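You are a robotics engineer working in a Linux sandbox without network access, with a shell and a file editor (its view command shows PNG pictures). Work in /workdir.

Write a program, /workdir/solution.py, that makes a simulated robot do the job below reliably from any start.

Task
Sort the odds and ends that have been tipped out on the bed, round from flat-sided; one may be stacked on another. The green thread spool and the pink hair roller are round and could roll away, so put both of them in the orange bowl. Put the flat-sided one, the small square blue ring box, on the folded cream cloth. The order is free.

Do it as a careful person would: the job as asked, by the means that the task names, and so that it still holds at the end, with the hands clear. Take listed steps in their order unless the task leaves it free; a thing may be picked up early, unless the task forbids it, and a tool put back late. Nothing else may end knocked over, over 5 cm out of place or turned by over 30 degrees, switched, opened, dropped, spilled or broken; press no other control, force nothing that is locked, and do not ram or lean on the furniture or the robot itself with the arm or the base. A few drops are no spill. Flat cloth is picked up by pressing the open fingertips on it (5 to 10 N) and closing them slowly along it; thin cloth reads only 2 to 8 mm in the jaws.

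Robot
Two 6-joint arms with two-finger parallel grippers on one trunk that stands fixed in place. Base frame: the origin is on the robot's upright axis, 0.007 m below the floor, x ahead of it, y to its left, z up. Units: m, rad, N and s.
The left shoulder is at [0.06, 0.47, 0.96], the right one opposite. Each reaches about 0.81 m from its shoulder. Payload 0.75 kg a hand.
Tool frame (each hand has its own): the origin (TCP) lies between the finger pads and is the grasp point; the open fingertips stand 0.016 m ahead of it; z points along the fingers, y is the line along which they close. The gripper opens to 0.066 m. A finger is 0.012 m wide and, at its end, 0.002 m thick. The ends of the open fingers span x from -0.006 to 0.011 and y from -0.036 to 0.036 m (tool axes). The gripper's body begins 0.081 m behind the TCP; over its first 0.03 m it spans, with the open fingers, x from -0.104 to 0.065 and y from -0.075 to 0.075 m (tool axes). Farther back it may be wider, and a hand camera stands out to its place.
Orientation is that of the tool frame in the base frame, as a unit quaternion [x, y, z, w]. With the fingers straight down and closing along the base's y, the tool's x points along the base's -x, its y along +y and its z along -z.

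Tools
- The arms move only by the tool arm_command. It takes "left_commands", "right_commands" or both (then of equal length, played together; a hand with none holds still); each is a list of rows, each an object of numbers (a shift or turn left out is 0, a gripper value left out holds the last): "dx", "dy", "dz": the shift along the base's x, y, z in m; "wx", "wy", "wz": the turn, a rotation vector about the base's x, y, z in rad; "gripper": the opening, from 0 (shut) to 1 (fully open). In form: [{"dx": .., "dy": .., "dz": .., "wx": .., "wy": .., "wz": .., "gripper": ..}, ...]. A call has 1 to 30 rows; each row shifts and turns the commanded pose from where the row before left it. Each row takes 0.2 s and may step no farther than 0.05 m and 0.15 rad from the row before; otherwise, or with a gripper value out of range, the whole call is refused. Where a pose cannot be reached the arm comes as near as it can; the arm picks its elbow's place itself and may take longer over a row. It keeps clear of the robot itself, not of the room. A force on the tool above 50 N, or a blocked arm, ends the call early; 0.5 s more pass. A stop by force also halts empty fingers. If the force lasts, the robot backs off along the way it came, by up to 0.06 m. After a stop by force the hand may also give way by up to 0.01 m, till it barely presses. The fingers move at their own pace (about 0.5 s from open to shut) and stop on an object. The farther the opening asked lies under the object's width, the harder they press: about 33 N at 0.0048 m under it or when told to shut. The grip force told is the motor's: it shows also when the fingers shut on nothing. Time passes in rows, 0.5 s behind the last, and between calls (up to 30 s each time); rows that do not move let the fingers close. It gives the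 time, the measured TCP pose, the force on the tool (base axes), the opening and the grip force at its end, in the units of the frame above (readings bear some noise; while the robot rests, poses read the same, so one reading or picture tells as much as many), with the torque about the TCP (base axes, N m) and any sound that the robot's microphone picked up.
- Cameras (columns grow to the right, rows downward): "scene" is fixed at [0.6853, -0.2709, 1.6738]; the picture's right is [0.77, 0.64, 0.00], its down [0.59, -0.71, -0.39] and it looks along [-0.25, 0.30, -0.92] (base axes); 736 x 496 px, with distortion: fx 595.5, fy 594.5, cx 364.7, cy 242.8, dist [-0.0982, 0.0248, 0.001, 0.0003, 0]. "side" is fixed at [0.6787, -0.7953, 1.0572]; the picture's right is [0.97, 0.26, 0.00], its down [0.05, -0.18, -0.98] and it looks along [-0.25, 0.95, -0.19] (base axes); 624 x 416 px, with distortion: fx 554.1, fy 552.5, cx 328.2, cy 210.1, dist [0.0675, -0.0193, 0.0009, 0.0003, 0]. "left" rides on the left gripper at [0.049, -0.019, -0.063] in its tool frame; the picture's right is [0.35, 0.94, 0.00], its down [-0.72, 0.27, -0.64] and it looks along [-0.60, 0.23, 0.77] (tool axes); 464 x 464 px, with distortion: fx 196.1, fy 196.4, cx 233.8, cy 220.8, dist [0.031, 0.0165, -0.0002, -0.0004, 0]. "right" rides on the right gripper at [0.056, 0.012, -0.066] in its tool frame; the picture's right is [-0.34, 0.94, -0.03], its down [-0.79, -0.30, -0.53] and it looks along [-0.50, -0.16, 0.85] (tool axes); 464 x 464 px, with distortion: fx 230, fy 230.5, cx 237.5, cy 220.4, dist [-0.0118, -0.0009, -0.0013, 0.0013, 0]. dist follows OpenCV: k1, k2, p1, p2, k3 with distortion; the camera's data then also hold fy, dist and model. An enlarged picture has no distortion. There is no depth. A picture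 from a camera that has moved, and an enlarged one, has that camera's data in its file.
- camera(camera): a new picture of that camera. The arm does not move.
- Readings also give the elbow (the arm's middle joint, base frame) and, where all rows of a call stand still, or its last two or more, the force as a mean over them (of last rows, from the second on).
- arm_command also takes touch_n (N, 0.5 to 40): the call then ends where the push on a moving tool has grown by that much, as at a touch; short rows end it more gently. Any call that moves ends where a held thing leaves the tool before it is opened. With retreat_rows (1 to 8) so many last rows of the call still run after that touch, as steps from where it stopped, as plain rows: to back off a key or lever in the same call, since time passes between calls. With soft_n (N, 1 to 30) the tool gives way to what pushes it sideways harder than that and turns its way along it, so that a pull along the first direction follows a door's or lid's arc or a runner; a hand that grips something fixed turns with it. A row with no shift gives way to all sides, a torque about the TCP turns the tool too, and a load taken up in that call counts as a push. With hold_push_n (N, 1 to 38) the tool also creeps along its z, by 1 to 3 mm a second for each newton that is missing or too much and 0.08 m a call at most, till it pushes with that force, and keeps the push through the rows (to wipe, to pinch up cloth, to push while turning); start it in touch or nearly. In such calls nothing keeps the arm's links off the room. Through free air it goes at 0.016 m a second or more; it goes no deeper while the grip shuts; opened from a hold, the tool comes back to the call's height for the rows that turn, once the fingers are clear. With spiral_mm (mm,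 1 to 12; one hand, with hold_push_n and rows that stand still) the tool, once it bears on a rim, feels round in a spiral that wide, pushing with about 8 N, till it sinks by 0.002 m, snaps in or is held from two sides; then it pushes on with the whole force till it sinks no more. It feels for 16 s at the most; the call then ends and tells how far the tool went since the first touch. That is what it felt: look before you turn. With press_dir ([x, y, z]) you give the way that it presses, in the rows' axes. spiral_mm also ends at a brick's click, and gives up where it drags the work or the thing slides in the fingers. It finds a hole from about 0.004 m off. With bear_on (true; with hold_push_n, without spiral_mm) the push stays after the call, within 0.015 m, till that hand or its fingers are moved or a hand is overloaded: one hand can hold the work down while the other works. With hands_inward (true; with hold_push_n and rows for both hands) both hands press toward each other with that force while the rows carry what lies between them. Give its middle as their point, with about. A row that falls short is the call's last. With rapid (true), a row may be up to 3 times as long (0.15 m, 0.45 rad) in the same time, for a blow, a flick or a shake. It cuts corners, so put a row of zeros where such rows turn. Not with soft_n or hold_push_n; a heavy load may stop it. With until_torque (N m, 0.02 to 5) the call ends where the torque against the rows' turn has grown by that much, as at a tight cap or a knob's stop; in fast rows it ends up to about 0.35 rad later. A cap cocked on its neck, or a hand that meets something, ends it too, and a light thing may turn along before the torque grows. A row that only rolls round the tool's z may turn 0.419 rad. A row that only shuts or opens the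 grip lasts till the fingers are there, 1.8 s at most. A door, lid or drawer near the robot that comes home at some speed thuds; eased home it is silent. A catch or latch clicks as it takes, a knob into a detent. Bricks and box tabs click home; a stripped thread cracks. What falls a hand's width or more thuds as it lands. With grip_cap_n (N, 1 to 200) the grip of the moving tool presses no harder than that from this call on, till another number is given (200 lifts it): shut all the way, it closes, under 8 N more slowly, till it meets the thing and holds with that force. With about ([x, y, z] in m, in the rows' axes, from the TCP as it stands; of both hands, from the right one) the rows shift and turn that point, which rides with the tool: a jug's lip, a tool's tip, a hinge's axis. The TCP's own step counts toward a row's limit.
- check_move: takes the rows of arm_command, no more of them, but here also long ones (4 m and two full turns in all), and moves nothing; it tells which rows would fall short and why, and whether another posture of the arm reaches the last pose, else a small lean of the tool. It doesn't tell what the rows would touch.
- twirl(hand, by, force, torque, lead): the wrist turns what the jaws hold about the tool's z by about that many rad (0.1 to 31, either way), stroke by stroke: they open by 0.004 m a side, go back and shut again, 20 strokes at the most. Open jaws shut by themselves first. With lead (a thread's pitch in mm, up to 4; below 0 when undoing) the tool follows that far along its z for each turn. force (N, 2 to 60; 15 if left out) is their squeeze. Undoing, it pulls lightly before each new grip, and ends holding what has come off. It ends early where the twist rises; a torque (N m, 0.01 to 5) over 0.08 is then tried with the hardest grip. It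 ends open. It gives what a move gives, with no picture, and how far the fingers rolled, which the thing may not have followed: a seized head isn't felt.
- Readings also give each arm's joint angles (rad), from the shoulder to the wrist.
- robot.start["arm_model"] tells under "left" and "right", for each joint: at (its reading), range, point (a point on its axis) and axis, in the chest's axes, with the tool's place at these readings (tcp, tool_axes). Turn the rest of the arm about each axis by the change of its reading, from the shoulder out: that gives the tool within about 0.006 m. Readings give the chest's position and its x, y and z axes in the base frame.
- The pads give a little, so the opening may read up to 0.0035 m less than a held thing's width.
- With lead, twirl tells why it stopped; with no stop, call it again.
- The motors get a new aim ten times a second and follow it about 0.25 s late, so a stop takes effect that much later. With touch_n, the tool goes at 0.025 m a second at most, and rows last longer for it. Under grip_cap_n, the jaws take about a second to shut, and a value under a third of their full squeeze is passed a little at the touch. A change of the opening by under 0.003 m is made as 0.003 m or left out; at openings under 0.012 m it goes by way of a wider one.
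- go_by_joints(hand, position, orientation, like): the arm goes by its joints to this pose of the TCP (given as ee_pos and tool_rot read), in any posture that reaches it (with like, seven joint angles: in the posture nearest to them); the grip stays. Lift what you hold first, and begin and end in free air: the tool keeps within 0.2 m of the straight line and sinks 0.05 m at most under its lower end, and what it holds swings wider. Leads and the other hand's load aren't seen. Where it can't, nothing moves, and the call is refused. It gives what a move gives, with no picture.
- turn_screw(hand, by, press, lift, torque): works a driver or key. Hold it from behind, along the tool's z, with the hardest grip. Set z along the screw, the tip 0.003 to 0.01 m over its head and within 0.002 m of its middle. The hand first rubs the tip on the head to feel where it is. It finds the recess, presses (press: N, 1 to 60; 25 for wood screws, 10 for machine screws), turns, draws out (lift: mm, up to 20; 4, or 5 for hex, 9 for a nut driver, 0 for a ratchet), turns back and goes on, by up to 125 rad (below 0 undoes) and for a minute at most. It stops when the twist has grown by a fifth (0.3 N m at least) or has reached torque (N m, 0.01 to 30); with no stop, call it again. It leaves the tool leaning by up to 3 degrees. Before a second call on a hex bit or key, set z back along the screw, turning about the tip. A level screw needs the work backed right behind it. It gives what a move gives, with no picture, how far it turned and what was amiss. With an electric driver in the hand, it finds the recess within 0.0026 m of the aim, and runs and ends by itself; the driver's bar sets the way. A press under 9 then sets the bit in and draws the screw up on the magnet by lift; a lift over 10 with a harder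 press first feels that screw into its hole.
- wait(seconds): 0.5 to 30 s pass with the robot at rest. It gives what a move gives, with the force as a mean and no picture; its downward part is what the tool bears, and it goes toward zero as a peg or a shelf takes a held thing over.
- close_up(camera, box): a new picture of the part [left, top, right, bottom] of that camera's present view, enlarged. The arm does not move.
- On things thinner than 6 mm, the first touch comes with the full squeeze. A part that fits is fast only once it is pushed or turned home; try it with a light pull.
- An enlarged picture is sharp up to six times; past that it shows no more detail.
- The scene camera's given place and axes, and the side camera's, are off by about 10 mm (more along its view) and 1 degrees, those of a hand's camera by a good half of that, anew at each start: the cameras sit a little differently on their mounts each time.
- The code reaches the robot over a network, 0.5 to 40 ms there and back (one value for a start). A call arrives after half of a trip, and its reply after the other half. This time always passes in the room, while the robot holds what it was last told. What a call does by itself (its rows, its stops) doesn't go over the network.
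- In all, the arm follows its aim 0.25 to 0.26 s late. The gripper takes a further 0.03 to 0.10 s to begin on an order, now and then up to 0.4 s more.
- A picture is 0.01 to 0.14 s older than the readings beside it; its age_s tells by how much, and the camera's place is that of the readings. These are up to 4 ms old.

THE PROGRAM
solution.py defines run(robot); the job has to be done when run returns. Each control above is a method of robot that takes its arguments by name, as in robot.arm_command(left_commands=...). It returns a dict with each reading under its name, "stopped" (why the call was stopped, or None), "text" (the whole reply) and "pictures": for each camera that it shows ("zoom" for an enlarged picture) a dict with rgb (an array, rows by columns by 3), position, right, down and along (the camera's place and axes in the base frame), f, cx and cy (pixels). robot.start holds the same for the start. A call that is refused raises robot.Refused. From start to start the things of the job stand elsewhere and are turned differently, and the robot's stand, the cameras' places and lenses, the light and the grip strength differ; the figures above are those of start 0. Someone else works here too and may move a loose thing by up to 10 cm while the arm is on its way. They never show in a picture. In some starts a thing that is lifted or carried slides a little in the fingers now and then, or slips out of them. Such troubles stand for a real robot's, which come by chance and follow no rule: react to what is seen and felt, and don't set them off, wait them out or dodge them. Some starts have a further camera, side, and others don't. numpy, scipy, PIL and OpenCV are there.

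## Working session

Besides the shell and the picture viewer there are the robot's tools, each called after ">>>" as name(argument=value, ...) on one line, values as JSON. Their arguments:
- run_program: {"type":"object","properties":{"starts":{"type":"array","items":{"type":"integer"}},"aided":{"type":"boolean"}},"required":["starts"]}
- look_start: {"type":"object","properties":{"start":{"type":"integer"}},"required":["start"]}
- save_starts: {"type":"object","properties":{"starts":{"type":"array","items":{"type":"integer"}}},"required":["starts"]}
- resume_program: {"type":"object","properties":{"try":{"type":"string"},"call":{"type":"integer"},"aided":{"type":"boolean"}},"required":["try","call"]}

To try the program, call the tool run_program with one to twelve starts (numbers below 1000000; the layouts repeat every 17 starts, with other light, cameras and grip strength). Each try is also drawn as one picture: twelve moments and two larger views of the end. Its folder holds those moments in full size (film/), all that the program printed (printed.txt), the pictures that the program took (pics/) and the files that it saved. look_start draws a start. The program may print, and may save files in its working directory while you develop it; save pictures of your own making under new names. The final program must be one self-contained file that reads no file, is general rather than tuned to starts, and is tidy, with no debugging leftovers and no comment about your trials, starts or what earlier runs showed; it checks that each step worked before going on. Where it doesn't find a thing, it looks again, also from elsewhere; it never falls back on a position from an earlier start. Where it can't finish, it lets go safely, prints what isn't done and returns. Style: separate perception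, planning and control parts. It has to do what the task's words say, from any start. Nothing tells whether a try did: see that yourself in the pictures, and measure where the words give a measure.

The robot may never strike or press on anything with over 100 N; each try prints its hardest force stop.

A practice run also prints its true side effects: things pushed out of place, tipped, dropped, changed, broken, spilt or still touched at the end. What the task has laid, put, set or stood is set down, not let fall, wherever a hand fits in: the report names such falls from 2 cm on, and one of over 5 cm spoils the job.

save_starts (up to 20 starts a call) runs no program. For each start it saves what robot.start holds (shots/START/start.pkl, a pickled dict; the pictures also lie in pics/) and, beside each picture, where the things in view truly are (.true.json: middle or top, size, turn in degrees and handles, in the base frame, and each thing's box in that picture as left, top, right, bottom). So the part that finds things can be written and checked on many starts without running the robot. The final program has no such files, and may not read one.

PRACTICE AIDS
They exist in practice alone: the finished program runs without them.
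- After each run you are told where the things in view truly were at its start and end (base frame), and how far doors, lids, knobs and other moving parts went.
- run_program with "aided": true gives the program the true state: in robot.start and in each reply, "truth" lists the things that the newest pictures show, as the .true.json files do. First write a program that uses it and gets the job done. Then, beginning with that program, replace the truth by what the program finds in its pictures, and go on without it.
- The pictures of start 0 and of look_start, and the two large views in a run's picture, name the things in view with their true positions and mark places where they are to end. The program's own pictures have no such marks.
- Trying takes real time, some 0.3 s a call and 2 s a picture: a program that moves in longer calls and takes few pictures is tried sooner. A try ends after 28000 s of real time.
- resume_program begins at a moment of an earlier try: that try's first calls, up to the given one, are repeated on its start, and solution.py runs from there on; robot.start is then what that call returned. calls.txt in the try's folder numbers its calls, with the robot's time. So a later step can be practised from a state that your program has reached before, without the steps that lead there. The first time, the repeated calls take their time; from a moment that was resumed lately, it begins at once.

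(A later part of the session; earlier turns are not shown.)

>>> run_program(starts=[1,3,8,9,13,29,42,44], aided=true)

```text
start 1: the program ran to its end; ended at 378 s after 217 calls; force stops 0; side effects: none; picture: runs/006_start1/film.png
truly, at the start (base frame, m): thread spool middle [0.448, -0.082, 0.786], turned 7.0 degrees; drip bowl middle [0.504, -0.311, 0.741], turned 0.0 degrees; hair roller middle [0.447, -0.165, 0.743], turned -142.0 degrees; ring box middle [0.449, -0.082, 0.73], turned 4.0 degrees; polishing cloth middle [0.474, 0.11, 0.721], turned 4.0 degrees; ring box lid middle [0.447, -0.082, 0.75], turned to -0.0 degrees (shut 0.0, open 100.0); cork middle [0.542, -0.165, 0.716], turned -12.0 degrees
truly, at the end (base frame, m): thread spool middle [0.474, -0.31, 0.725], turned -81.0 degrees; drip bowl middle [0.504, -0.311, 0.741], turned 0.0 degrees; hair roller middle [0.539, -0.314, 0.732], turned -138.0 degrees; ring box middle [0.474, 0.104, 0.739], turned -1.0 degrees; polishing cloth middle [0.469, 0.113, 0.72], turned 5.0 degrees
truly, parts that move: ring box lid turns from 0 (shut) to 100 (open) degrees: -0 at the start, -0 to -0 on the way, -0 at the end

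start 3: the program ran to its end; ended at 173 s after 110 calls; force stops 0; side effects: none; picture: runs/006_start3/film.png
truly, at the start (base frame, m): thread spool middle [0.397, -0.135, 0.781], turned -4.0 degrees; drip bowl middle [0.413, -0.369, 0.736], turned -15.0 degrees; hair roller middle [0.361, -0.213, 0.738], turned -106.0 degrees; ring box middle [0.398, -0.135, 0.725], turned -6.0 degrees; polishing cloth middle [0.453, 0.05, 0.717], turned -6.0 degrees; ring box lid middle [0.397, -0.136, 0.746], turned to -0.0 degrees (shut 0.0, open 100.0); cork middle [0.499, -0.224, 0.713], turned 31.0 degrees
truly, at the end (base frame, m): thread spool middle [0.378, -0.392, 0.718], turned -21.0 degrees; drip bowl middle [0.413, -0.369, 0.736], turned -15.0 degrees; hair roller middle [0.432, -0.367, 0.727], turned -154.0 degrees; ring box middle [0.444, 0.039, 0.734], turned -29.0 degrees; polishing cloth middle [0.451, 0.052, 0.716], turned -5.0 degrees
truly, parts that move: ring box lid turns from 0 (shut) to 100 (open) degrees: -0 at the start, -0 to -0 on the way, -0 at the end

start 8: the program ran to its end; ended at 314 s after 160 calls; force stops 0; side effects: none; picture: runs/006_start8/film.png
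truly, at the start (base frame, m): thread spool middle [0.431, -0.11, 0.772], turned -4.0 degrees; drip bowl middle [0.439, -0.344, 0.726], turned -10.0 degrees; hair roller middle [0.44, -0.215, 0.709], turned 151.0 degrees; ring box middle [0.431, -0.109, 0.716], turned -6.0 degrees; polishing cloth middle [0.489, 0.075, 0.708], turned -6.0 degrees; ring box lid middle [0.429, -0.11, 0.736], turned to -0.0 degrees (shut 0.0, open 100.0); cork middle [0.54, -0.216, 0.704], turned -35.0 degrees
truly, at the end (base frame, m): thread spool middle [0.439, -0.314, 0.715], turned -135.0 degrees; drip bowl middle [0.439, -0.344, 0.727], turned -10.0 degrees; hair roller middle [0.423, -0.359, 0.698], turned 88.0 degrees; ring box middle [0.476, 0.064, 0.724], turned -45.0 degrees; polishing cloth middle [0.49, 0.075, 0.708], turned -5.0 degrees
truly, parts that move: ring box lid turns from 0 (shut) to 100 (open) degrees: -0 at the start, -0 to -0 on the way, -0 at the end

start 9: the program ran to its end; ended at 226 s after 139 calls; force stops 0; side effects: none; picture: runs/006_start9/film.png
truly, at the start (base frame, m): thread spool middle [0.471, -0.118, 0.786], turned 2.0 degrees; drip bowl middle [0.499, -0.348, 0.741], turned -2.0 degrees; hair roller middle [0.489, -0.195, 0.744], turned -119.0 degrees; ring box middle [0.471, -0.117, 0.731], turned 0.0 degrees; polishing cloth middle [0.509, 0.073, 0.722], turned 0.0 degrees; cork middle [0.569, -0.219, 0.717], turned -1.0 degrees; ring box lid middle [0.47, -0.118, 0.751], turned to -0.0 degrees (shut 0.0, open 100.0)
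truly, at the end (base frame, m): thread spool middle [0.507, -0.338, 0.729], turned 20.0 degrees; drip bowl middle [0.499, -0.348, 0.741], turned -2.0 degrees; hair roller middle [0.467, -0.37, 0.725], turned -97.0 degrees; ring box middle [0.483, 0.047, 0.736], turned -45.0 degrees; polishing cloth middle [0.508, 0.074, 0.721], turned 1.0 degrees
truly, parts that move: ring box lid turns from 0 (shut) to 100 (open) degrees: -0 at the start, -0 to -0 on the way, -0 at the end

start 13: the program ran to its end; ended at 208 s after 138 calls; force stops 0; side effects: none; picture: runs/006_start13/film.png
truly, at the start (base frame, m): thread spool middle [0.459, -0.067, 0.784], turned 0.0 degrees; drip bowl middle [0.485, -0.294, 0.738], turned -11.0 degrees; hair roller middle [0.466, -0.141, 0.742], turned -159.0 degrees; ring box middle [0.459, -0.066, 0.728], turned -1.0 degrees; polishing cloth middle [0.501, 0.123, 0.719], turned -1.0 degrees; ring box lid middle [0.458, -0.067, 0.748], turned to -0.0 degrees (shut 0.0, open 100.0); cork middle [0.573, -0.165, 0.715], turned 34.0 degrees
truly, at the end (base frame, m): thread spool middle [0.453, -0.319, 0.72], turned -78.0 degrees; drip bowl middle [0.486, -0.294, 0.738], turned -11.0 degrees; hair roller middle [0.506, -0.292, 0.729], turned -178.0 degrees; ring box middle [0.501, 0.112, 0.738], turned 16.0 degrees; polishing cloth middle [0.501, 0.123, 0.719], turned -1.0 degrees
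truly, parts that move: ring box lid turns from 0 (shut) to 100 (open) degrees: -0 at the start, -0 to -0 on the way, -0 at the end

start 29: the program ran to its end; ended at 374 s after 208 calls; force stops 0; side effects: none; picture: runs/006_start29/film.png
truly, at the start (base frame, m): thread spool middle [0.471, -0.084, 0.773], turned -2.0 degrees; drip bowl middle [0.498, -0.321, 0.728], turned -3.0 degrees; hair roller middle [0.514, -0.224, 0.705], turned 33.0 degrees; ring box middle [0.472, -0.083, 0.718], turned -4.0 degrees; polishing cloth middle [0.521, 0.104, 0.709], turned -4.0 degrees; ring box lid middle [0.47, -0.083, 0.738], turned to -0.0 degrees (shut 0.0, open 100.0); cork middle [0.57, -0.161, 0.705], turned -17.0 degrees
truly, at the end (base frame, m): thread spool middle [0.437, -0.147, 0.73], turned -51.0 degrees; drip bowl middle [0.493, -0.327, 0.728], turned -1.0 degrees; hair roller middle [0.478, -0.343, 0.699], turned -42.0 degrees; ring box middle [0.519, 0.1, 0.727], turned -22.0 degrees; polishing cloth middle [0.52, 0.105, 0.709], turned -4.0 degrees
truly, parts that move: ring box lid turns from 0 (shut) to 100 (open) degrees: -0 at the start, -0 to -0 on the way, -0 at the end

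start 42: the program ran to its end; ended at 397 s after 225 calls; force stops 0; side effects: none; picture: runs/006_start42/film.png
truly, at the start (base frame, m): thread spool middle [0.431, -0.109, 0.772], turned -4.0 degrees; drip bowl middle [0.44, -0.344, 0.727], turned -9.0 degrees; hair roller middle [0.51, -0.202, 0.711], turned 22.0 degrees; ring box middle [0.431, -0.109, 0.716], turned -6.0 degrees; polishing cloth middle [0.489, 0.076, 0.708], turned -6.0 degrees; ring box lid middle [0.429, -0.109, 0.736], turned to -0.0 degrees (shut 0.0, open 100.0); cork middle [0.533, -0.176, 0.704], turned -6.0 degrees
truly, at the end (base frame, m): thread spool middle [0.411, -0.362, 0.709], turned -27.0 degrees; drip bowl middle [0.44, -0.344, 0.727], turned -9.0 degrees; hair roller middle [0.466, -0.359, 0.702], turned 113.0 degrees; ring box middle [0.478, 0.07, 0.724], turned -33.0 degrees; polishing cloth middle [0.487, 0.078, 0.707], turned -6.0 degrees
truly, parts that move: ring box lid turns from 0 (shut) to 100 (open) degrees: -0 at the start, -0 to -0 on the way, -0 at the end

start 44: the program ran to its end; ended at 1227 s after 581 calls; force stops 0; side effects: spool on the floor; picture: runs/006_start44/film.png
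truly, at the start (base frame, m): thread spool middle [0.437, 0.092, 0.78], turned 41.0 degrees; drip bowl middle [0.606, -0.064, 0.735], turned 32.0 degrees; hair roller middle [0.47, 0.003, 0.736], turned 163.0 degrees; ring box middle [0.437, 0.093, 0.725], turned 39.0 degrees; polishing cloth middle [0.348, 0.265, 0.716], turned 39.0 degrees; ring box lid middle [0.436, 0.092, 0.745], turned to -0.0 degrees (shut 0.0, open 100.0); cork middle [0.574, 0.089, 0.712], turned 80.0 degrees
truly, at the end (base frame, m): thread spool middle [-0.02, -0.448, 0.016], turned 171.0 degrees; drip bowl middle [0.606, -0.064, 0.735], turned 32.0 degrees; hair roller middle [0.476, 0.0, 0.735], turned 162.0 degrees; ring box middle [0.348, 0.257, 0.731], turned 30.0 degrees; polishing cloth middle [0.329, 0.261, 0.713], turned 41.0 degrees; ring box lid middle [0.347, 0.255, 0.752], turned to -0.0 degrees (shut 0.0, open 100.0)
truly, parts that move: ring box lid turns from 0 (shut) to 100 (open) degrees: -0 at the start, -0 to -0 on the way, -0 at the end
```

```bash
cd /workdir && ls && ls dev runs && wc -l dev/p*.py && cat dev/brief.sh dev/f.sh dev/build.sh
```

```text
dev
pics
runs
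shots
solution.py
start0
view
dev:
brief.sh
build.sh
chroma.py
cm.py
cm2.py
cm3.py
col.py
dbg.py
dims.py
dims2.py
ed.py
f.sh
fing.py
fits.pkl
hand.py
hc.py
inb.py
j.py
j2.py
kin.py
old
p1_geometry.py
p2_perception.py
p3_planning.py
p4_control.py
per.py
rp.py
sag.py
sheet.py
sol.py
soldbg.py
t1.py
t2.py
t3.py
t4.py
v.py
wb.py
z.py

runs:
003_start0
003_start3
004_start0
004_start2
004_start29
004_start3
004_start42
004_start44
004_start8
004_start9
005_start0
005_start2
005_start29
005_start44
006_start1
006_start13
006_start29
006_start3
006_start42
006_start44
006_start8
006_start9
rep_start0
rep_start2
rep_start29
rep_start44
  234 dev/p1_geometry.py
  640 dev/p2_perception.py
  308 dev/p3_planning.py
  391 dev/p4_control.py
  233 dev/per.py
 1806 total
grep -E "PICK|PUT|SEARCH|UNLOAD|INSPECT|Looking|SURVEY|TOUCH|jaws 0.0 |Done|Not done|Error|!!|Trace" $1/printed.txt | sed -e 's/SURVEY.*/SURVEY/' | cut -c1-${2:-110}
f () 
{ 
    awk -v a=$2 -v b=$3 '{n=substr($0,2,3)+0; if(substr($0,1,1)!="[")n=m; m=n; if(n>=a&&n<=b)print}' $1/printed.txt | sed 's/  */ /g' | cut -c1-150
}
cd /workdir/dev; cat p1_geometry.py p2_perception.py p3_planning.py p4_control.py > sol.py; cat sol.py dbg.py > soldbg.py
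if [ "$1" = final ]; then cp sol.py ../solution.py; else cp soldbg.py ../solution.py; fi
```

```bash
cd /workdir && cat dev/p1_geometry.py
```

```text
"""Sort the things on the bed: the round ones into the bowl, the ring box onto the cloth.

Perception fits the outlines of simple 3-D models to the pictures; a Kalman filter merges the fits
and learns the errors of the cameras and the arms on the way. Planning chooses a hand, a grasp and
a place that are within reach and clear of the other things. Control moves in stages, looks between
them, and takes a step again where it has not worked.
"""
from dataclasses import dataclass
from functools import partial

import cv2
import numpy as np
from scipy.spatial import ConvexHull
from scipy.spatial.transform import Rotation

HANDS = ("right", "left")
X, Y, UP = np.eye(3)

# ======================================================================================
# Geometry
# ======================================================================================


def length(v):
    return np.linalg.norm(v, axis=-1)


def unit(v):
    return v / np.maximum(length(v), 1e-12)[..., None]


def turn(rotvec):
    return Rotation.from_rotvec(rotvec).as_matrix()


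def swing(a, b):
    """The shortest turn from the direction a to the direction b."""
    axis = np.cross(a, b)
    return turn(unit(axis) * np.arctan2(length(axis), a @ b))


def turns(axis, degrees):
    return [turn(axis * np.radians(angle)) for angle in degrees]


def ring(radius, z=0.0, count=40):
    angle = np.linspace(0, 2 * np.pi, count, endpoint=False)
    return np.c_[radius * np.cos(angle), radius * np.sin(angle), np.full(count, z)]


def drum(radius, bottom, top, count=40):
    return np.vstack([ring(radius, bottom, count), ring(radius, top, count)])


def corners(xs, ys, zs):
    return np.stack(np.meshgrid(xs, ys, zs), -1).reshape(-1, 3)


def rounded_block(size, rounding):
    latitudes = np.radians([-85, -60, -30, -1, 1, 30, 60, 85])
    ball = np.vstack([ring(np.cos(a), np.sin(a), 16) for a in latitudes]) @ turn(UP * np.pi / 16)
    return np.sign(ball) * (np.array(size) / 2 - rounding) + ball * rounding


@dataclass(frozen=True, eq=False)
class Pose:
    p: np.ndarray
    R: np.ndarray

    def __matmul__(self, other):
        if isinstance(other, Pose):
            return Pose(self.p + self.R @ other.p, self.R @ other.R)
        return self.p + other @ self.R.T

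    def __add__(self, change):
        """This pose, shifted by change[:3] and turned on the spot by change[3:] (base axes)."""
        return Pose(self.p + change[:3], turn(change[3:6]) @ self.R)

    def __sub__(self, other):
        return np.r_[self.p - other.p, Rotation.from_matrix(self.R @ other.R.T).as_rotvec()]

    def shifted(self, shift):
        return Pose(self.p + shift, self.R)

    def at_height(self, z):
        return self.shifted(UP * (z - self.p[2]))

    def is_near(self, other, shift, angle):
        change = self - other
        return length(change[:3]) < shift and length(change[3:]) < angle

    def inverse(self):
        return Pose(-self.p @ self.R, self.R.T)


@dataclass(frozen=True, eq=False)
class Solid:
    """A convex body, given by the planes that bound it."""
    normals: np.ndarray
    offsets: np.ndarray

    @staticmethod
    def around(*points):
        planes = np.unique(ConvexHull(np.vstack(points)).equations.round(6), axis=0)
        return Solid(planes[:, :3], planes[:, 3])

    def at(self, pose):
        normals = self.normals @ pose.R.T
        return Solid(normals, self.offsets - normals @ pose.p)

    def distance(self, points):
        return (points @ self.normals.T + self.offsets).max(-1)

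    def hides(self, points, eye, margin=0.0015):
        start = points @ self.normals.T + self.offsets - margin
        slope = (eye - points) @ self.normals.T + 1e-12
        crossing = -start / slope
        return np.where(slope < 0, crossing, 0).max(1) < np.where(slope > 0, crossing, 1).min(1)


# ======================================================================================
# Models of the hand and of the things
# ======================================================================================

FULL_OPENING = 0.066
PAD = np.array([0.003, 0.0, 0.006])  # the point between the fingers that a grasp aims with
FINGER_OUTLINE = np.array([[0.0162, 0.0166, -0.02], [0.0088, 0.0007, 0.017],
                           [-0.0012, 0.0002, 0.0159], [-0.0172, 0.0044, -0.03]])
FINGERS = {side: Solid.around([1, side, 1] * np.vstack([
    corners([-0.002, 0.009], [0, 0.002], [0.017]),
    corners([-0.025, 0.025], [0.004, 0.027], [-0.042]),
    corners([-0.029, 0.029], [0.005, 0.029], [-0.055, -0.081])])) for side in (1, -1)}
PALM_CORNERS = np.array([corners([-0.034, 0.034], [-0.076, 0.076], [-0.081, -0.11]),    # rail
                         corners([-0.118, 0.0], [-0.026, 0.026], [-0.092, -0.14]),      # motor
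                         corners([0.036, 0.068], [-0.026, 0.026], [-0.06, -0.095])])    # camera
PALM = [Solid.around(block) for block in PALM_CORNERS]


def finger_solids(opening):
    return [solid.at(Pose(side * opening / 2 * Y, np.eye(3))) for side, solid in FINGERS.items()]


def hand_solids(opening):
    """The hand's bodies in the tool frame."""
    return PALM + finger_solids(opening)


def fingertips(opening):
    return corners([-0.002, 0.009], np.array([-1, 1]) * (opening / 2 + 0.002), [0.017])


@dataclass(eq=False)
class Thing:
    """A thing's model, about its middle and with z up, and what is known of its place."""
    name: str
    size: tuple          # width and height
    parts: list          # (colour, corner points) of the convex pieces that are seen
    solids: list         # the bodies that hide and obstruct
    skin: np.ndarray     # points on its surface
    stances: list        # the ways in which it may rest
    twins: list          # turns after which it looks nearly the same
    is_round: bool
    grip: tuple = ()     # least and most opening at which the fingers hold it
    vagueness: float = 1.0
    pose: Pose = None
    scale: float = 1.0
    found: bool = False

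    @property
    def is_small(self):
        return self.size[0] < 0.1

    def surface(self):
        return self.pose @ (self.skin * self.scale)

    def foot(self):
        return self.pose.p - self.pose.R[:, 2] * self.scale * self.size[1] / 2


def cylinder(name, radius, height, parts, **more):
    top = height / 2
    skin = [ring(radius, z, 16) for z in np.linspace(-top, top, 9)] + [drum(radius / 2, -top, top, 8)]
    leaning = [turn(way) for way in np.vstack([ring(0.2, count=6), ring(0.5, count=8), ring(0.9, count=12)])]
    lying = [R @ turn(Y * np.pi / 2) for R in turns(UP, range(0, 180, 15))]
    return Thing(name, (2 * radius, height), parts, [Solid.around(drum(radius, -top, top, 16))],
                 np.vstack(skin), [np.eye(3)] + leaning + lying, is_round=True, **more)


def make_spool():
    parts = [("green", drum(0.0122, -0.024, 0.024))]
    for end in (1, -1):
        parts += [("cream", drum(0.0135, end * 0.024, end * 0.028)), ("dark", ring(0.0028, end * 0.0281))]
    return cylinder("thread spool", 0.0135, 0.056, parts, twins=[], grip=(0.016, 0.032))


def make_roller():
    parts = [("pink", drum(0.013, -0.0265, 0.0265)), ("dark", ring(0.0068, 0.0301))]
    parts += [("pink", drum(0.016, end * 0.0265, end * 0.03)) for end in (1, -1)]
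    return cylinder("hair roller", 0.016, 0.06, parts, twins=turns(X, [180]), grip=(0.016, 0.037))


def make_cork():
    parts = [("tan", np.vstack([ring(0.011, -0.011), ring(0.009, 0.011)]))]
    return cylinder("cork", 0.011, 0.022, parts, twins=[], vagueness=3.0)


def make_box():
    body = rounded_block((0.0502, 0.0502, 0.0424), 0.005)
    clasp = corners([-0.0078, 0.0078], [-0.0322, -0.025], [0.0063, 0.0102])
    label = corners([-0.0193, 0.0193], [-0.0063, 0.0063], [0.0215])
    grid = corners(*[np.linspace(-1, 1, 7)] * 3)
    skin = grid[np.abs(grid).max(1) == 1] * [0.025, 0.025, 0.021]
    twins = [R for R in Rotation.create_group("O").as_matrix() if np.trace(R) < 2.9]
    return Thing("ring box", (0.05, 0.042), [("blue", body), ("tan", clasp), ("cream", label)],
                 [Solid.around(skin)], np.vstack([skin, clasp]), turns(UP, range(0, 90, 15)), twins,
                 is_round=False, grip=(0.034, 0.06))


def make_bowl():
    foot, rim = ring(0.061, -0.0455, 64), ring(0.079, 0.0455, 64)
    staves = [np.vstack([foot[[k - 4, k]], rim[[k - 4, k]]]) for k in range(0, 64, 4)]
    solids = [Solid.around(stave * [1.01, 1.01, 1], stave * [0.97, 0.97, 1]) for stave in staves]
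    skin = np.linspace(foot, rim, 8).reshape(-1, 3) * [0.98, 0.98, 1]
    return Thing("bowl", (0.158, 0.091), [("orange", np.vstack([foot, rim]))], solids, skin,
                 [np.eye(3)], [], is_round=True, vagueness=1.5)


def make_cloth():
    body = rounded_block((0.142, 0.162, 0.012), np.array([0.015, 0.015, 0.006]))
    skin = corners(np.linspace(-0.071, 0.071, 9), np.linspace(-0.081, 0.081, 9), [0.006])
    return Thing("cloth", (0.142, 0.012), [("cream", body)], [], skin,
                 turns(UP, range(0, 180, 15)), turns(UP, [90]), is_round=False, vagueness=3.0)
```

```bash
cd /workdir && cat dev/p4_control.py
```

```text
# ======================================================================================
# Control
# ======================================================================================

FAST, CARRY, SLOW = 0.032, 0.022, 0.008  # mean metres a row
GRIP_FORCE = 25
TOUCH_FORCE = 16                         # ends a descent that meets something
ATTEMPTS = 6                             # to move each thing
SEARCHES = 2                             # that may be in vain, for each thing


class Setback(Exception):
    """A step has not worked; the job goes on from a new look at the bed."""


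class Arm:
    """Moves one arm to true poses, making up for its soft joints and for its reading's error."""

    def __init__(self, robot, world, hand):
        self.robot, self.world, self.hand = robot, world, hand
        self.model = ArmModel(robot.start, hand)
        self.plan = Planner(world, hand, self.model)
        self.load = self.grip = None
        self._take_reading(robot.start)
        self._restart()

    def _take_reading(self, reply):
        self.read = Pose(np.array(reply[f"{self.hand}_ee_pos"]),
                         Rotation.from_quat(reply[f"{self.hand}_tool_rot"]).as_matrix())
        self.opening = reply[f"{self.hand}_opening"]
        if self.load and not self.spans(self.load):
            self.load = None

    def _restart(self):
        self.aim, self.trim, self.heading = self.read, np.zeros(6), np.zeros(6)

    @property
    def pose(self):
        return self.read + self.world.errors[self.hand]

    def spans(self, thing):
        return thing.grip[0] < self.opening < thing.grip[1]

    def solids(self):
        """The arm's bodies, as they hide the bed from the scene camera."""
        upper, fore, _ = self.model.links(self.model.angles(self.read.p, self.read.R))
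        link = Solid.around(corners([-0.04, 0.04], [-0.04, 0.04], [-0.03, self.model.fore + 0.03]))
        wrist = Solid.around(corners([-0.035, 0.035], [-0.035, 0.035], [-0.09, -self.model.hand]))
        return [link.at(upper), link.at(fore)] + [s.at(self.pose) for s in [wrist] + hand_solids(self.opening)]

    def _send(self, rows, **options):
        load = self.load
        for first in range(0, len(rows), 30):
            reply = self.robot.arm_command(**{f"{self.hand}_commands": rows[first:first + 30]}, **options)
            self._take_reading(reply)
            if reply["stopped"]:
                self._restart()
                raise Setback(reply["stopped"])
        if load and not self.load:
            raise Setback(f"the {load.name} has slipped out")

    def _lag(self, pose):
        """By how much each joint stays behind its command, from friction and from the arm's weight."""
        reach = length((pose.p - self.model.hand * pose.R[:, 2] - self.model.shoulder)[:2])
        friction = np.array([0.003, 0.004 + 0.035 * reach, 0.008, 0.0, 0.003, 0.0])
        return friction * self.heading - [0.0, 0.02 * reach, 0.005, 0.0, 0.0, 0.0]

    def move(self, goal, pace=FAST, learn=True, **options):
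        """Go straight to a pose, easing in and out. Returns by how much the tool fell short."""
        goal = goal + -self.world.errors[self.hand]
        anchor, last = (self.model.angles(pose.p, pose.R) for pose in (self.read, goal))
        count = int(max(length(goal.p - self.read.p), 0.3 * length((goal - self.read)[3:]),
                        0.25 * np.abs(last - anchor)[3:].max()) / pace) + 1
        rows = []
        for pose in self.model.path(self.read, goal, (1 - np.cos(np.linspace(0, np.pi, count + 1)[1:])) / 2):
            angles = self.model.angles(pose.p, pose.R)
            moving = np.abs(angles - anchor) > 0.002
            self.heading = np.where(moving, np.sign(angles - anchor), self.heading)
            anchor = np.where(moving, angles, anchor)
            aim = self.model.links(angles + self._lag(pose))[2] + self.trim
            step, self.aim = aim - self.aim, aim
            pieces = int(max(length(step[:3]) / 0.049, length(step[3:]) / 0.145)) + 1
            rows += [dict(zip(("dx", "dy", "dz", "wx", "wy", "wz"), (step / pieces).tolist()))] * pieces
        self._send(rows, **options)
        short = goal - self.read
        if length(short[:3]) > 0.035:
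            self._restart()
            raise Setback(f"the {self.hand} hand does not get to where it is sent")
        if learn:
            most = np.repeat([0.012, 0.05], 3)
            self.trim = self.trim + 0.8 * np.clip(short, -most, most)
        return short[:3]

    def settle(self, goal, pace=SLOW, within=0.002, **options):
        """Move, and mend what the soft joints leave over, but do not bear down on what is in the way."""
        trim, short = self.trim, self.move(goal, pace, **options)
        for _ in range(3):
            if length(short) < within:
                break
            before, short = short, self.move(goal, pace)
            if max(before[2], short[2]) < -0.002 and short[2] < 0.75 * before[2]:
                self.trim[2] = trim[2]
                break

    def rise(self, height, pace=FAST):
        for _ in range(2):
            if self.pose.p[2] < height - 0.008:
                self.move(self.pose.at_height(height), pace)

    def travel(self, goal, height=None, pace=FAST):
        """Go to a pose, and across no lower than `height`; if none is given, over everything."""
        if height is None:
            height = self.world.top() + 0.055
        self.rise(height, pace)
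        if goal.p[2] < height - 0.01:
            self.move(goal.at_height(height), pace)
        self.move(goal, pace)

    def withdraw(self):
        """Draw the open fingers up and off a thing."""
        self.move(self.pose.shifted(HOVER * way_up(self.pose)), SLOW)

    def touch_down(self, place, beyond=0.025):
        """Lower the load from just over its place till the soft arm stays behind. Tells if it did."""
        self.move(place.shifted(UP * 0.008), SLOW / 2)
        return any(self.move(place.shifted(-UP * depth), SLOW / 2, learn=False)[2] < -0.005
                   for depth in np.arange(0.0, beyond, 0.004))

    def set_opening(self, opening, steps=1):
        if abs(opening - self.opening) > 0.003:
            widths = np.linspace(self.opening, opening, steps + 1)[1:]
            self._send([{"gripper": float(np.clip(w / FULL_OPENING, 0, 1))} for w in widths],
                       grip_cap_n=GRIP_FORCE)

    def let_go(self):
        thing, self.load = self.load, None
        self.world.relocate(thing, self.pose @ self.grip)
        self.set_opening(clear_opening(thing), steps=3)
        self.withdraw()


class Job:
    """Brings each thing to its home, one transfer at a time, and checks the outcome."""

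    def __init__(self, robot):
        self.world = world = World()
        self.arms = {hand: Arm(robot, world, hand) for hand in HANDS}
        self.eyes = Eyes(robot, world, self.arms)
        self.homes = {world.spool: world.bowl, world.roller: world.bowl, world.box: world.cloth}
        self.attempts = dict.fromkeys(self.homes, 0)
        self.vain_searches = dict.fromkeys([world.bowl, world.cloth, *self.homes], 0)
        self.calibrated = set()
        self.inspected = {}
        self.troubles = (Setback, robot.Refused)

    def run(self):
        """Returns the things that are not where they belong."""
        for arm in self.arms.values():
            self.eyes.calibrate(arm)
        while True:
            self.take_stock()
            due = [thing for thing in self.homes if self.is_due(thing)]
            if not due:
                return [thing for thing, home in self.homes.items() if not self.world.is_home(thing, home)]
            thing = min(due, key=lambda thing: self.attempts[thing] // 2)
            self.attempts[thing] += 1
            self.attempt(self.transfer, thing)

    def attempt(self, step, *arguments):
        """Take a step, and tell if it went through."""
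        try:
            step(*arguments)
        except self.troubles as trouble:
            print(f"Looking again: {trouble}")
            return False
        return True

    def is_due(self, thing):
        """Whether a thing has to be moved and can be moved now."""
        home = self.homes[thing]
        if not (thing.found and home.found) or self.attempts[thing] >= ATTEMPTS:
            return False
        covered = any(length((other.pose.p - thing.pose.p)[:2]) < 0.6 * thing.size[0]
                      and other.pose.p[2] > thing.pose.p[2] + 0.02
                      for other in self.world.others(thing) if other in self.homes)
        tipped = not thing.is_round and thing.pose.R[2, 2] < 0.7 and self.attempts[thing] < ATTEMPTS - 2
        return not covered and (tipped or not self.world.is_home(thing, home))

    # ---- Looking ----

    def take_stock(self):
        """With the hands clear, find everything: by the scene camera, else by the hands' cameras."""
        self.clear_hands()
        self.eyes.survey()
        for thing in self.vain_searches:
            if not thing.found and self.vain_searches[thing] < SEARCHES:
                for arm in self.arms.values():
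                    if not thing.found:
                        self.attempt(self.search, arm, thing)
                        self.clear_hands()
                self.vain_searches[thing] += not thing.found

    def search(self, arm, thing):
        """Look for a thing from above: where it was last, in the bowl, and all over the bed."""
        world, shoulder = self.world, arm.model.shoulder
        level = shoulder[2] - 0.2 if world.level() is None else world.level()
        places = [other.pose.p for other in (thing, world.bowl) if other.pose is not None]
        places += [np.array([x, share * shoulder[1], level]) for x, share in
                   ((0.4, 0.2), (0.6, 0.2), (0.6, 0.8), (0.4, 0.8))]
        for place in places:
            if place[0] > 0.28 and length((place - shoulder)[:2]) < 0.75:
                self.calibrate(arm, place)
                arm.travel(arm.plan.viewpoint(place, 0.22))
                if self.eyes.glance(arm, thing):
                    return

    def calibrate(self, arm, point):
        """Find the hand camera's mount, with the bright bed behind the fingers."""
        if arm.hand in self.calibrated:
            return
        outward = (point - arm.model.shoulder) * [1, 1, 0]
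        place = arm.model.shoulder + unit(outward) * min(length(outward) - 0.05, 0.48)
        place[2] = point[2] + 0.2
        for yaw in (0.0, 0.5, -0.5):
            arm.travel(Pose(place, turn(UP * yaw) @ arm.model.facing(place)))
            if self.eyes.calibrate(arm):
                break
        self.calibrated.add(arm.hand)

    def inspect(self, arm, home):
        """Measure a home from close by, unless this arm has done so since it last moved."""
        if length(self.inspected.get((arm, home), np.inf) - home.pose.p) > 0.01:
            for distance in (0.2, 0.11):
                arm.travel(arm.plan.viewpoint(home.pose.p + UP * home.size[1] / 2, distance))
                if self.eyes.glance(arm, home):
                    self.inspected[arm, home] = home.pose.p

    def track(self, arm, thing):
        """Look at the thing that the hand is going for. Returns how far it is from where it was expected."""
        expected = thing.pose.p - arm.pose.p
        if not any(self.eyes.glance(arm, thing) for _ in range(2)):
            raise Setback(f"the {thing.name} is not where it was")
        return length(thing.pose.p - arm.pose.p - expected)

    # ---- Moving the things ----

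    def choose(self, thing):
        """The arm for a thing, and where it takes it: home, or to where the other arm can go on."""
        world, home = self.world, self.homes[thing]
        ways = []
        for arm, other in zip(self.arms.values(), reversed(self.arms.values())):
            ways.append((arm, home, partial(home_site, world, thing, home), 0.0))
            to_home, to_thing = (length((t.pose.p - other.model.shoulder)[:2]) for t in (home, thing))
            if world.bowl.found and world.cloth.found and to_thing > max(0.62, to_home):
                ways.append((arm, None, partial(relay_site, world, thing, other.model), 5.0))
        costs = [arm.plan.transfer(thing, site()).cost + detour for arm, _, site, detour in ways]
        return ways[np.argmin(costs)][:3] if min(costs) < np.inf else None

    def transfer(self, thing):
        way = self.choose(thing)
        if way is None:
            for seen in (self.homes[thing], thing):
                self.search(min(self.arms.values(), key=lambda a: length(a.model.shoulder - seen.pose.p)), seen)
                self.clear_hands()
            raise Setback(f"no hand can take the {thing.name} to the {self.homes[thing].name}")
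        arm, home, site = way
        self.calibrate(arm, thing.pose.p)
        if home:
            self.inspect(arm, home)
        self.pick(arm, thing, site)
        lifted = arm.pose
        if not self.attempt(self.put, arm, home, site, True) and arm.load:
            self.carry(arm, lifted)
            self.eyes.survey()
            self.put(arm, home, site, False)

    def pick(self, arm, thing, site):
        """Close in on a thing in stages, looking and planning anew at each, then take and lift it."""
        def plan(kept):
            option = arm.plan.transfer(thing, site(), kept)
            if option.pose is None:
                raise Setback(f"the {arm.hand} hand has no way to take the {thing.name}")
            return option.pose

        arm.set_opening(clear_opening(thing))
        grasp, close_by = plan(None), False
        for _ in range(10):
            hover = grasp.shifted(HOVER * way_up(grasp))
            if close_by:
                arm.settle(hover, 1.5 * SLOW, within=0.004)
            else:
                arm.travel(hover.shifted(-0.09 * hover.R[:, 2]))
            surprise = self.track(arm, thing)
            planned, grasp = grasp, plan(grasp)
            if close_by and surprise < 0.005 and grasp.is_near(planned, 0.006, 0.12):
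                if self.straddle(arm, thing, grasp):
                    break
                arm.withdraw()
                planned, grasp = grasp, plan(grasp)
            close_by = grasp.is_near(planned, 0.02, 0.4)
        else:
            raise Setback(f"the hand does not come round the {thing.name}")
        grip = seated(thing, arm.pose)
        arm.set_opening(0.0)
        if not arm.spans(thing):
            arm.set_opening(clear_opening(thing))
            raise Setback(f"the fingers have missed the {thing.name}")
        arm.load, arm.grip, thing.found = thing, grip, False
        arm.move(arm.pose.shifted(0.025 * UP), SLOW)

    def straddle(self, arm, thing, grasp):
        """Lower the open fingers to both sides of a thing. Tells if it is seen well between them."""
        offset = grasp.p - thing.pose.p
        arm.settle(grasp, touch_n=TOUCH_FORCE)
        for tolerance in ([0.004, 0.003, 0.005], [0.005, 0.004, 0.006], [0.007, 0.005, 0.008]):
            self.track(arm, thing)
            grasp = Pose(thing.pose.p + offset, grasp.R)
            off = (grasp.p - arm.pose.p) @ arm.pose.R
            if (np.abs(off) < tolerance).all():
                return True
            if length(off) > 0.012:
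                break
            arm.settle(grasp)
        return False

    def carry(self, arm, goal):
        """Take the load across till it hangs over a pose."""
        height = arm.plan.carrying_height(arm.load, arm.grip, arm.pose, goal)
        arm.travel(goal.at_height(height), height, CARRY)

    def put(self, arm, home, site, wary):
        """Carry the load over its site, lower it in stages till it touches, and let go.

        If wary, stop where the home is not seen on arrival or the load touches too early.
        """
        thing = arm.load

        def plan(kept):
            option = arm.plan.placement(thing, arm.grip, site(), kept)
            if option.pose is None:
                raise Setback(f"the {arm.hand} hand has no way to set the {thing.name} down")
            return option.pose

        self.eyes.glance(arm, home)
        place, close_by = plan(None), False
        for _ in range(8):
            if close_by:
                arm.settle(place.shifted(UP * 0.02), 1.5 * SLOW, within=0.004, touch_n=TOUCH_FORCE)
            else:
                self.carry(arm, place)
            if self.eyes.glance(arm, None if close_by else home) is False and wary:
                raise Setback(f"the {home.name} is not where it was")
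            planned, place = place, plan(place)
            if close_by and place.is_near(planned, 0.01, 0.2):
                break
            close_by = place.is_near(planned, 0.015, 0.3)
        else:
            raise Setback(f"the place for the {thing.name} does not stay put")
        if not arm.touch_down(place) or arm.pose.p[2] - place.p[2] > 0.012:
            if wary:
                raise Setback(f"the {thing.name} has not touched down where it should")
        arm.let_go()
        self.eyes.glance(arm, thing)

    # ---- Clearing the hands ----

    def clear_hands(self):
        """Put down what is still held, and park the arms out of each other's way and the camera's view."""
        for arm in self.arms.values():
            if arm.load:
                self.attempt(self.put, arm, None, partial(former_site, self.world, arm.load), False)
            if arm.load:
                self.attempt(arm.touch_down, arm.pose, arm.pose.p[2] - self.world.level())
            if arm.load:
                self.attempt(arm.let_go)
            any(self.attempt(self.park, arm) for _ in range(3))

    def park(self, arm):
        place = arm.model.shoulder + [0.25, 0.0, 0.09]
        if length(arm.pose.p - place) > 0.05:
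            arm.travel(Pose(place, arm.model.facing(place)), self.world.top() + 0.1)
        arm.set_opening(FULL_OPENING)


def run(robot):
    job = Job(robot)
    astray = job.run()
    for thing in astray:
        print(f"Not done: the {thing.name} is not seen in its place ({job.homes[thing].name}).")
    if not astray:
        print("Done: the spool and the roller are in the bowl, the ring box is on the cloth.")
```

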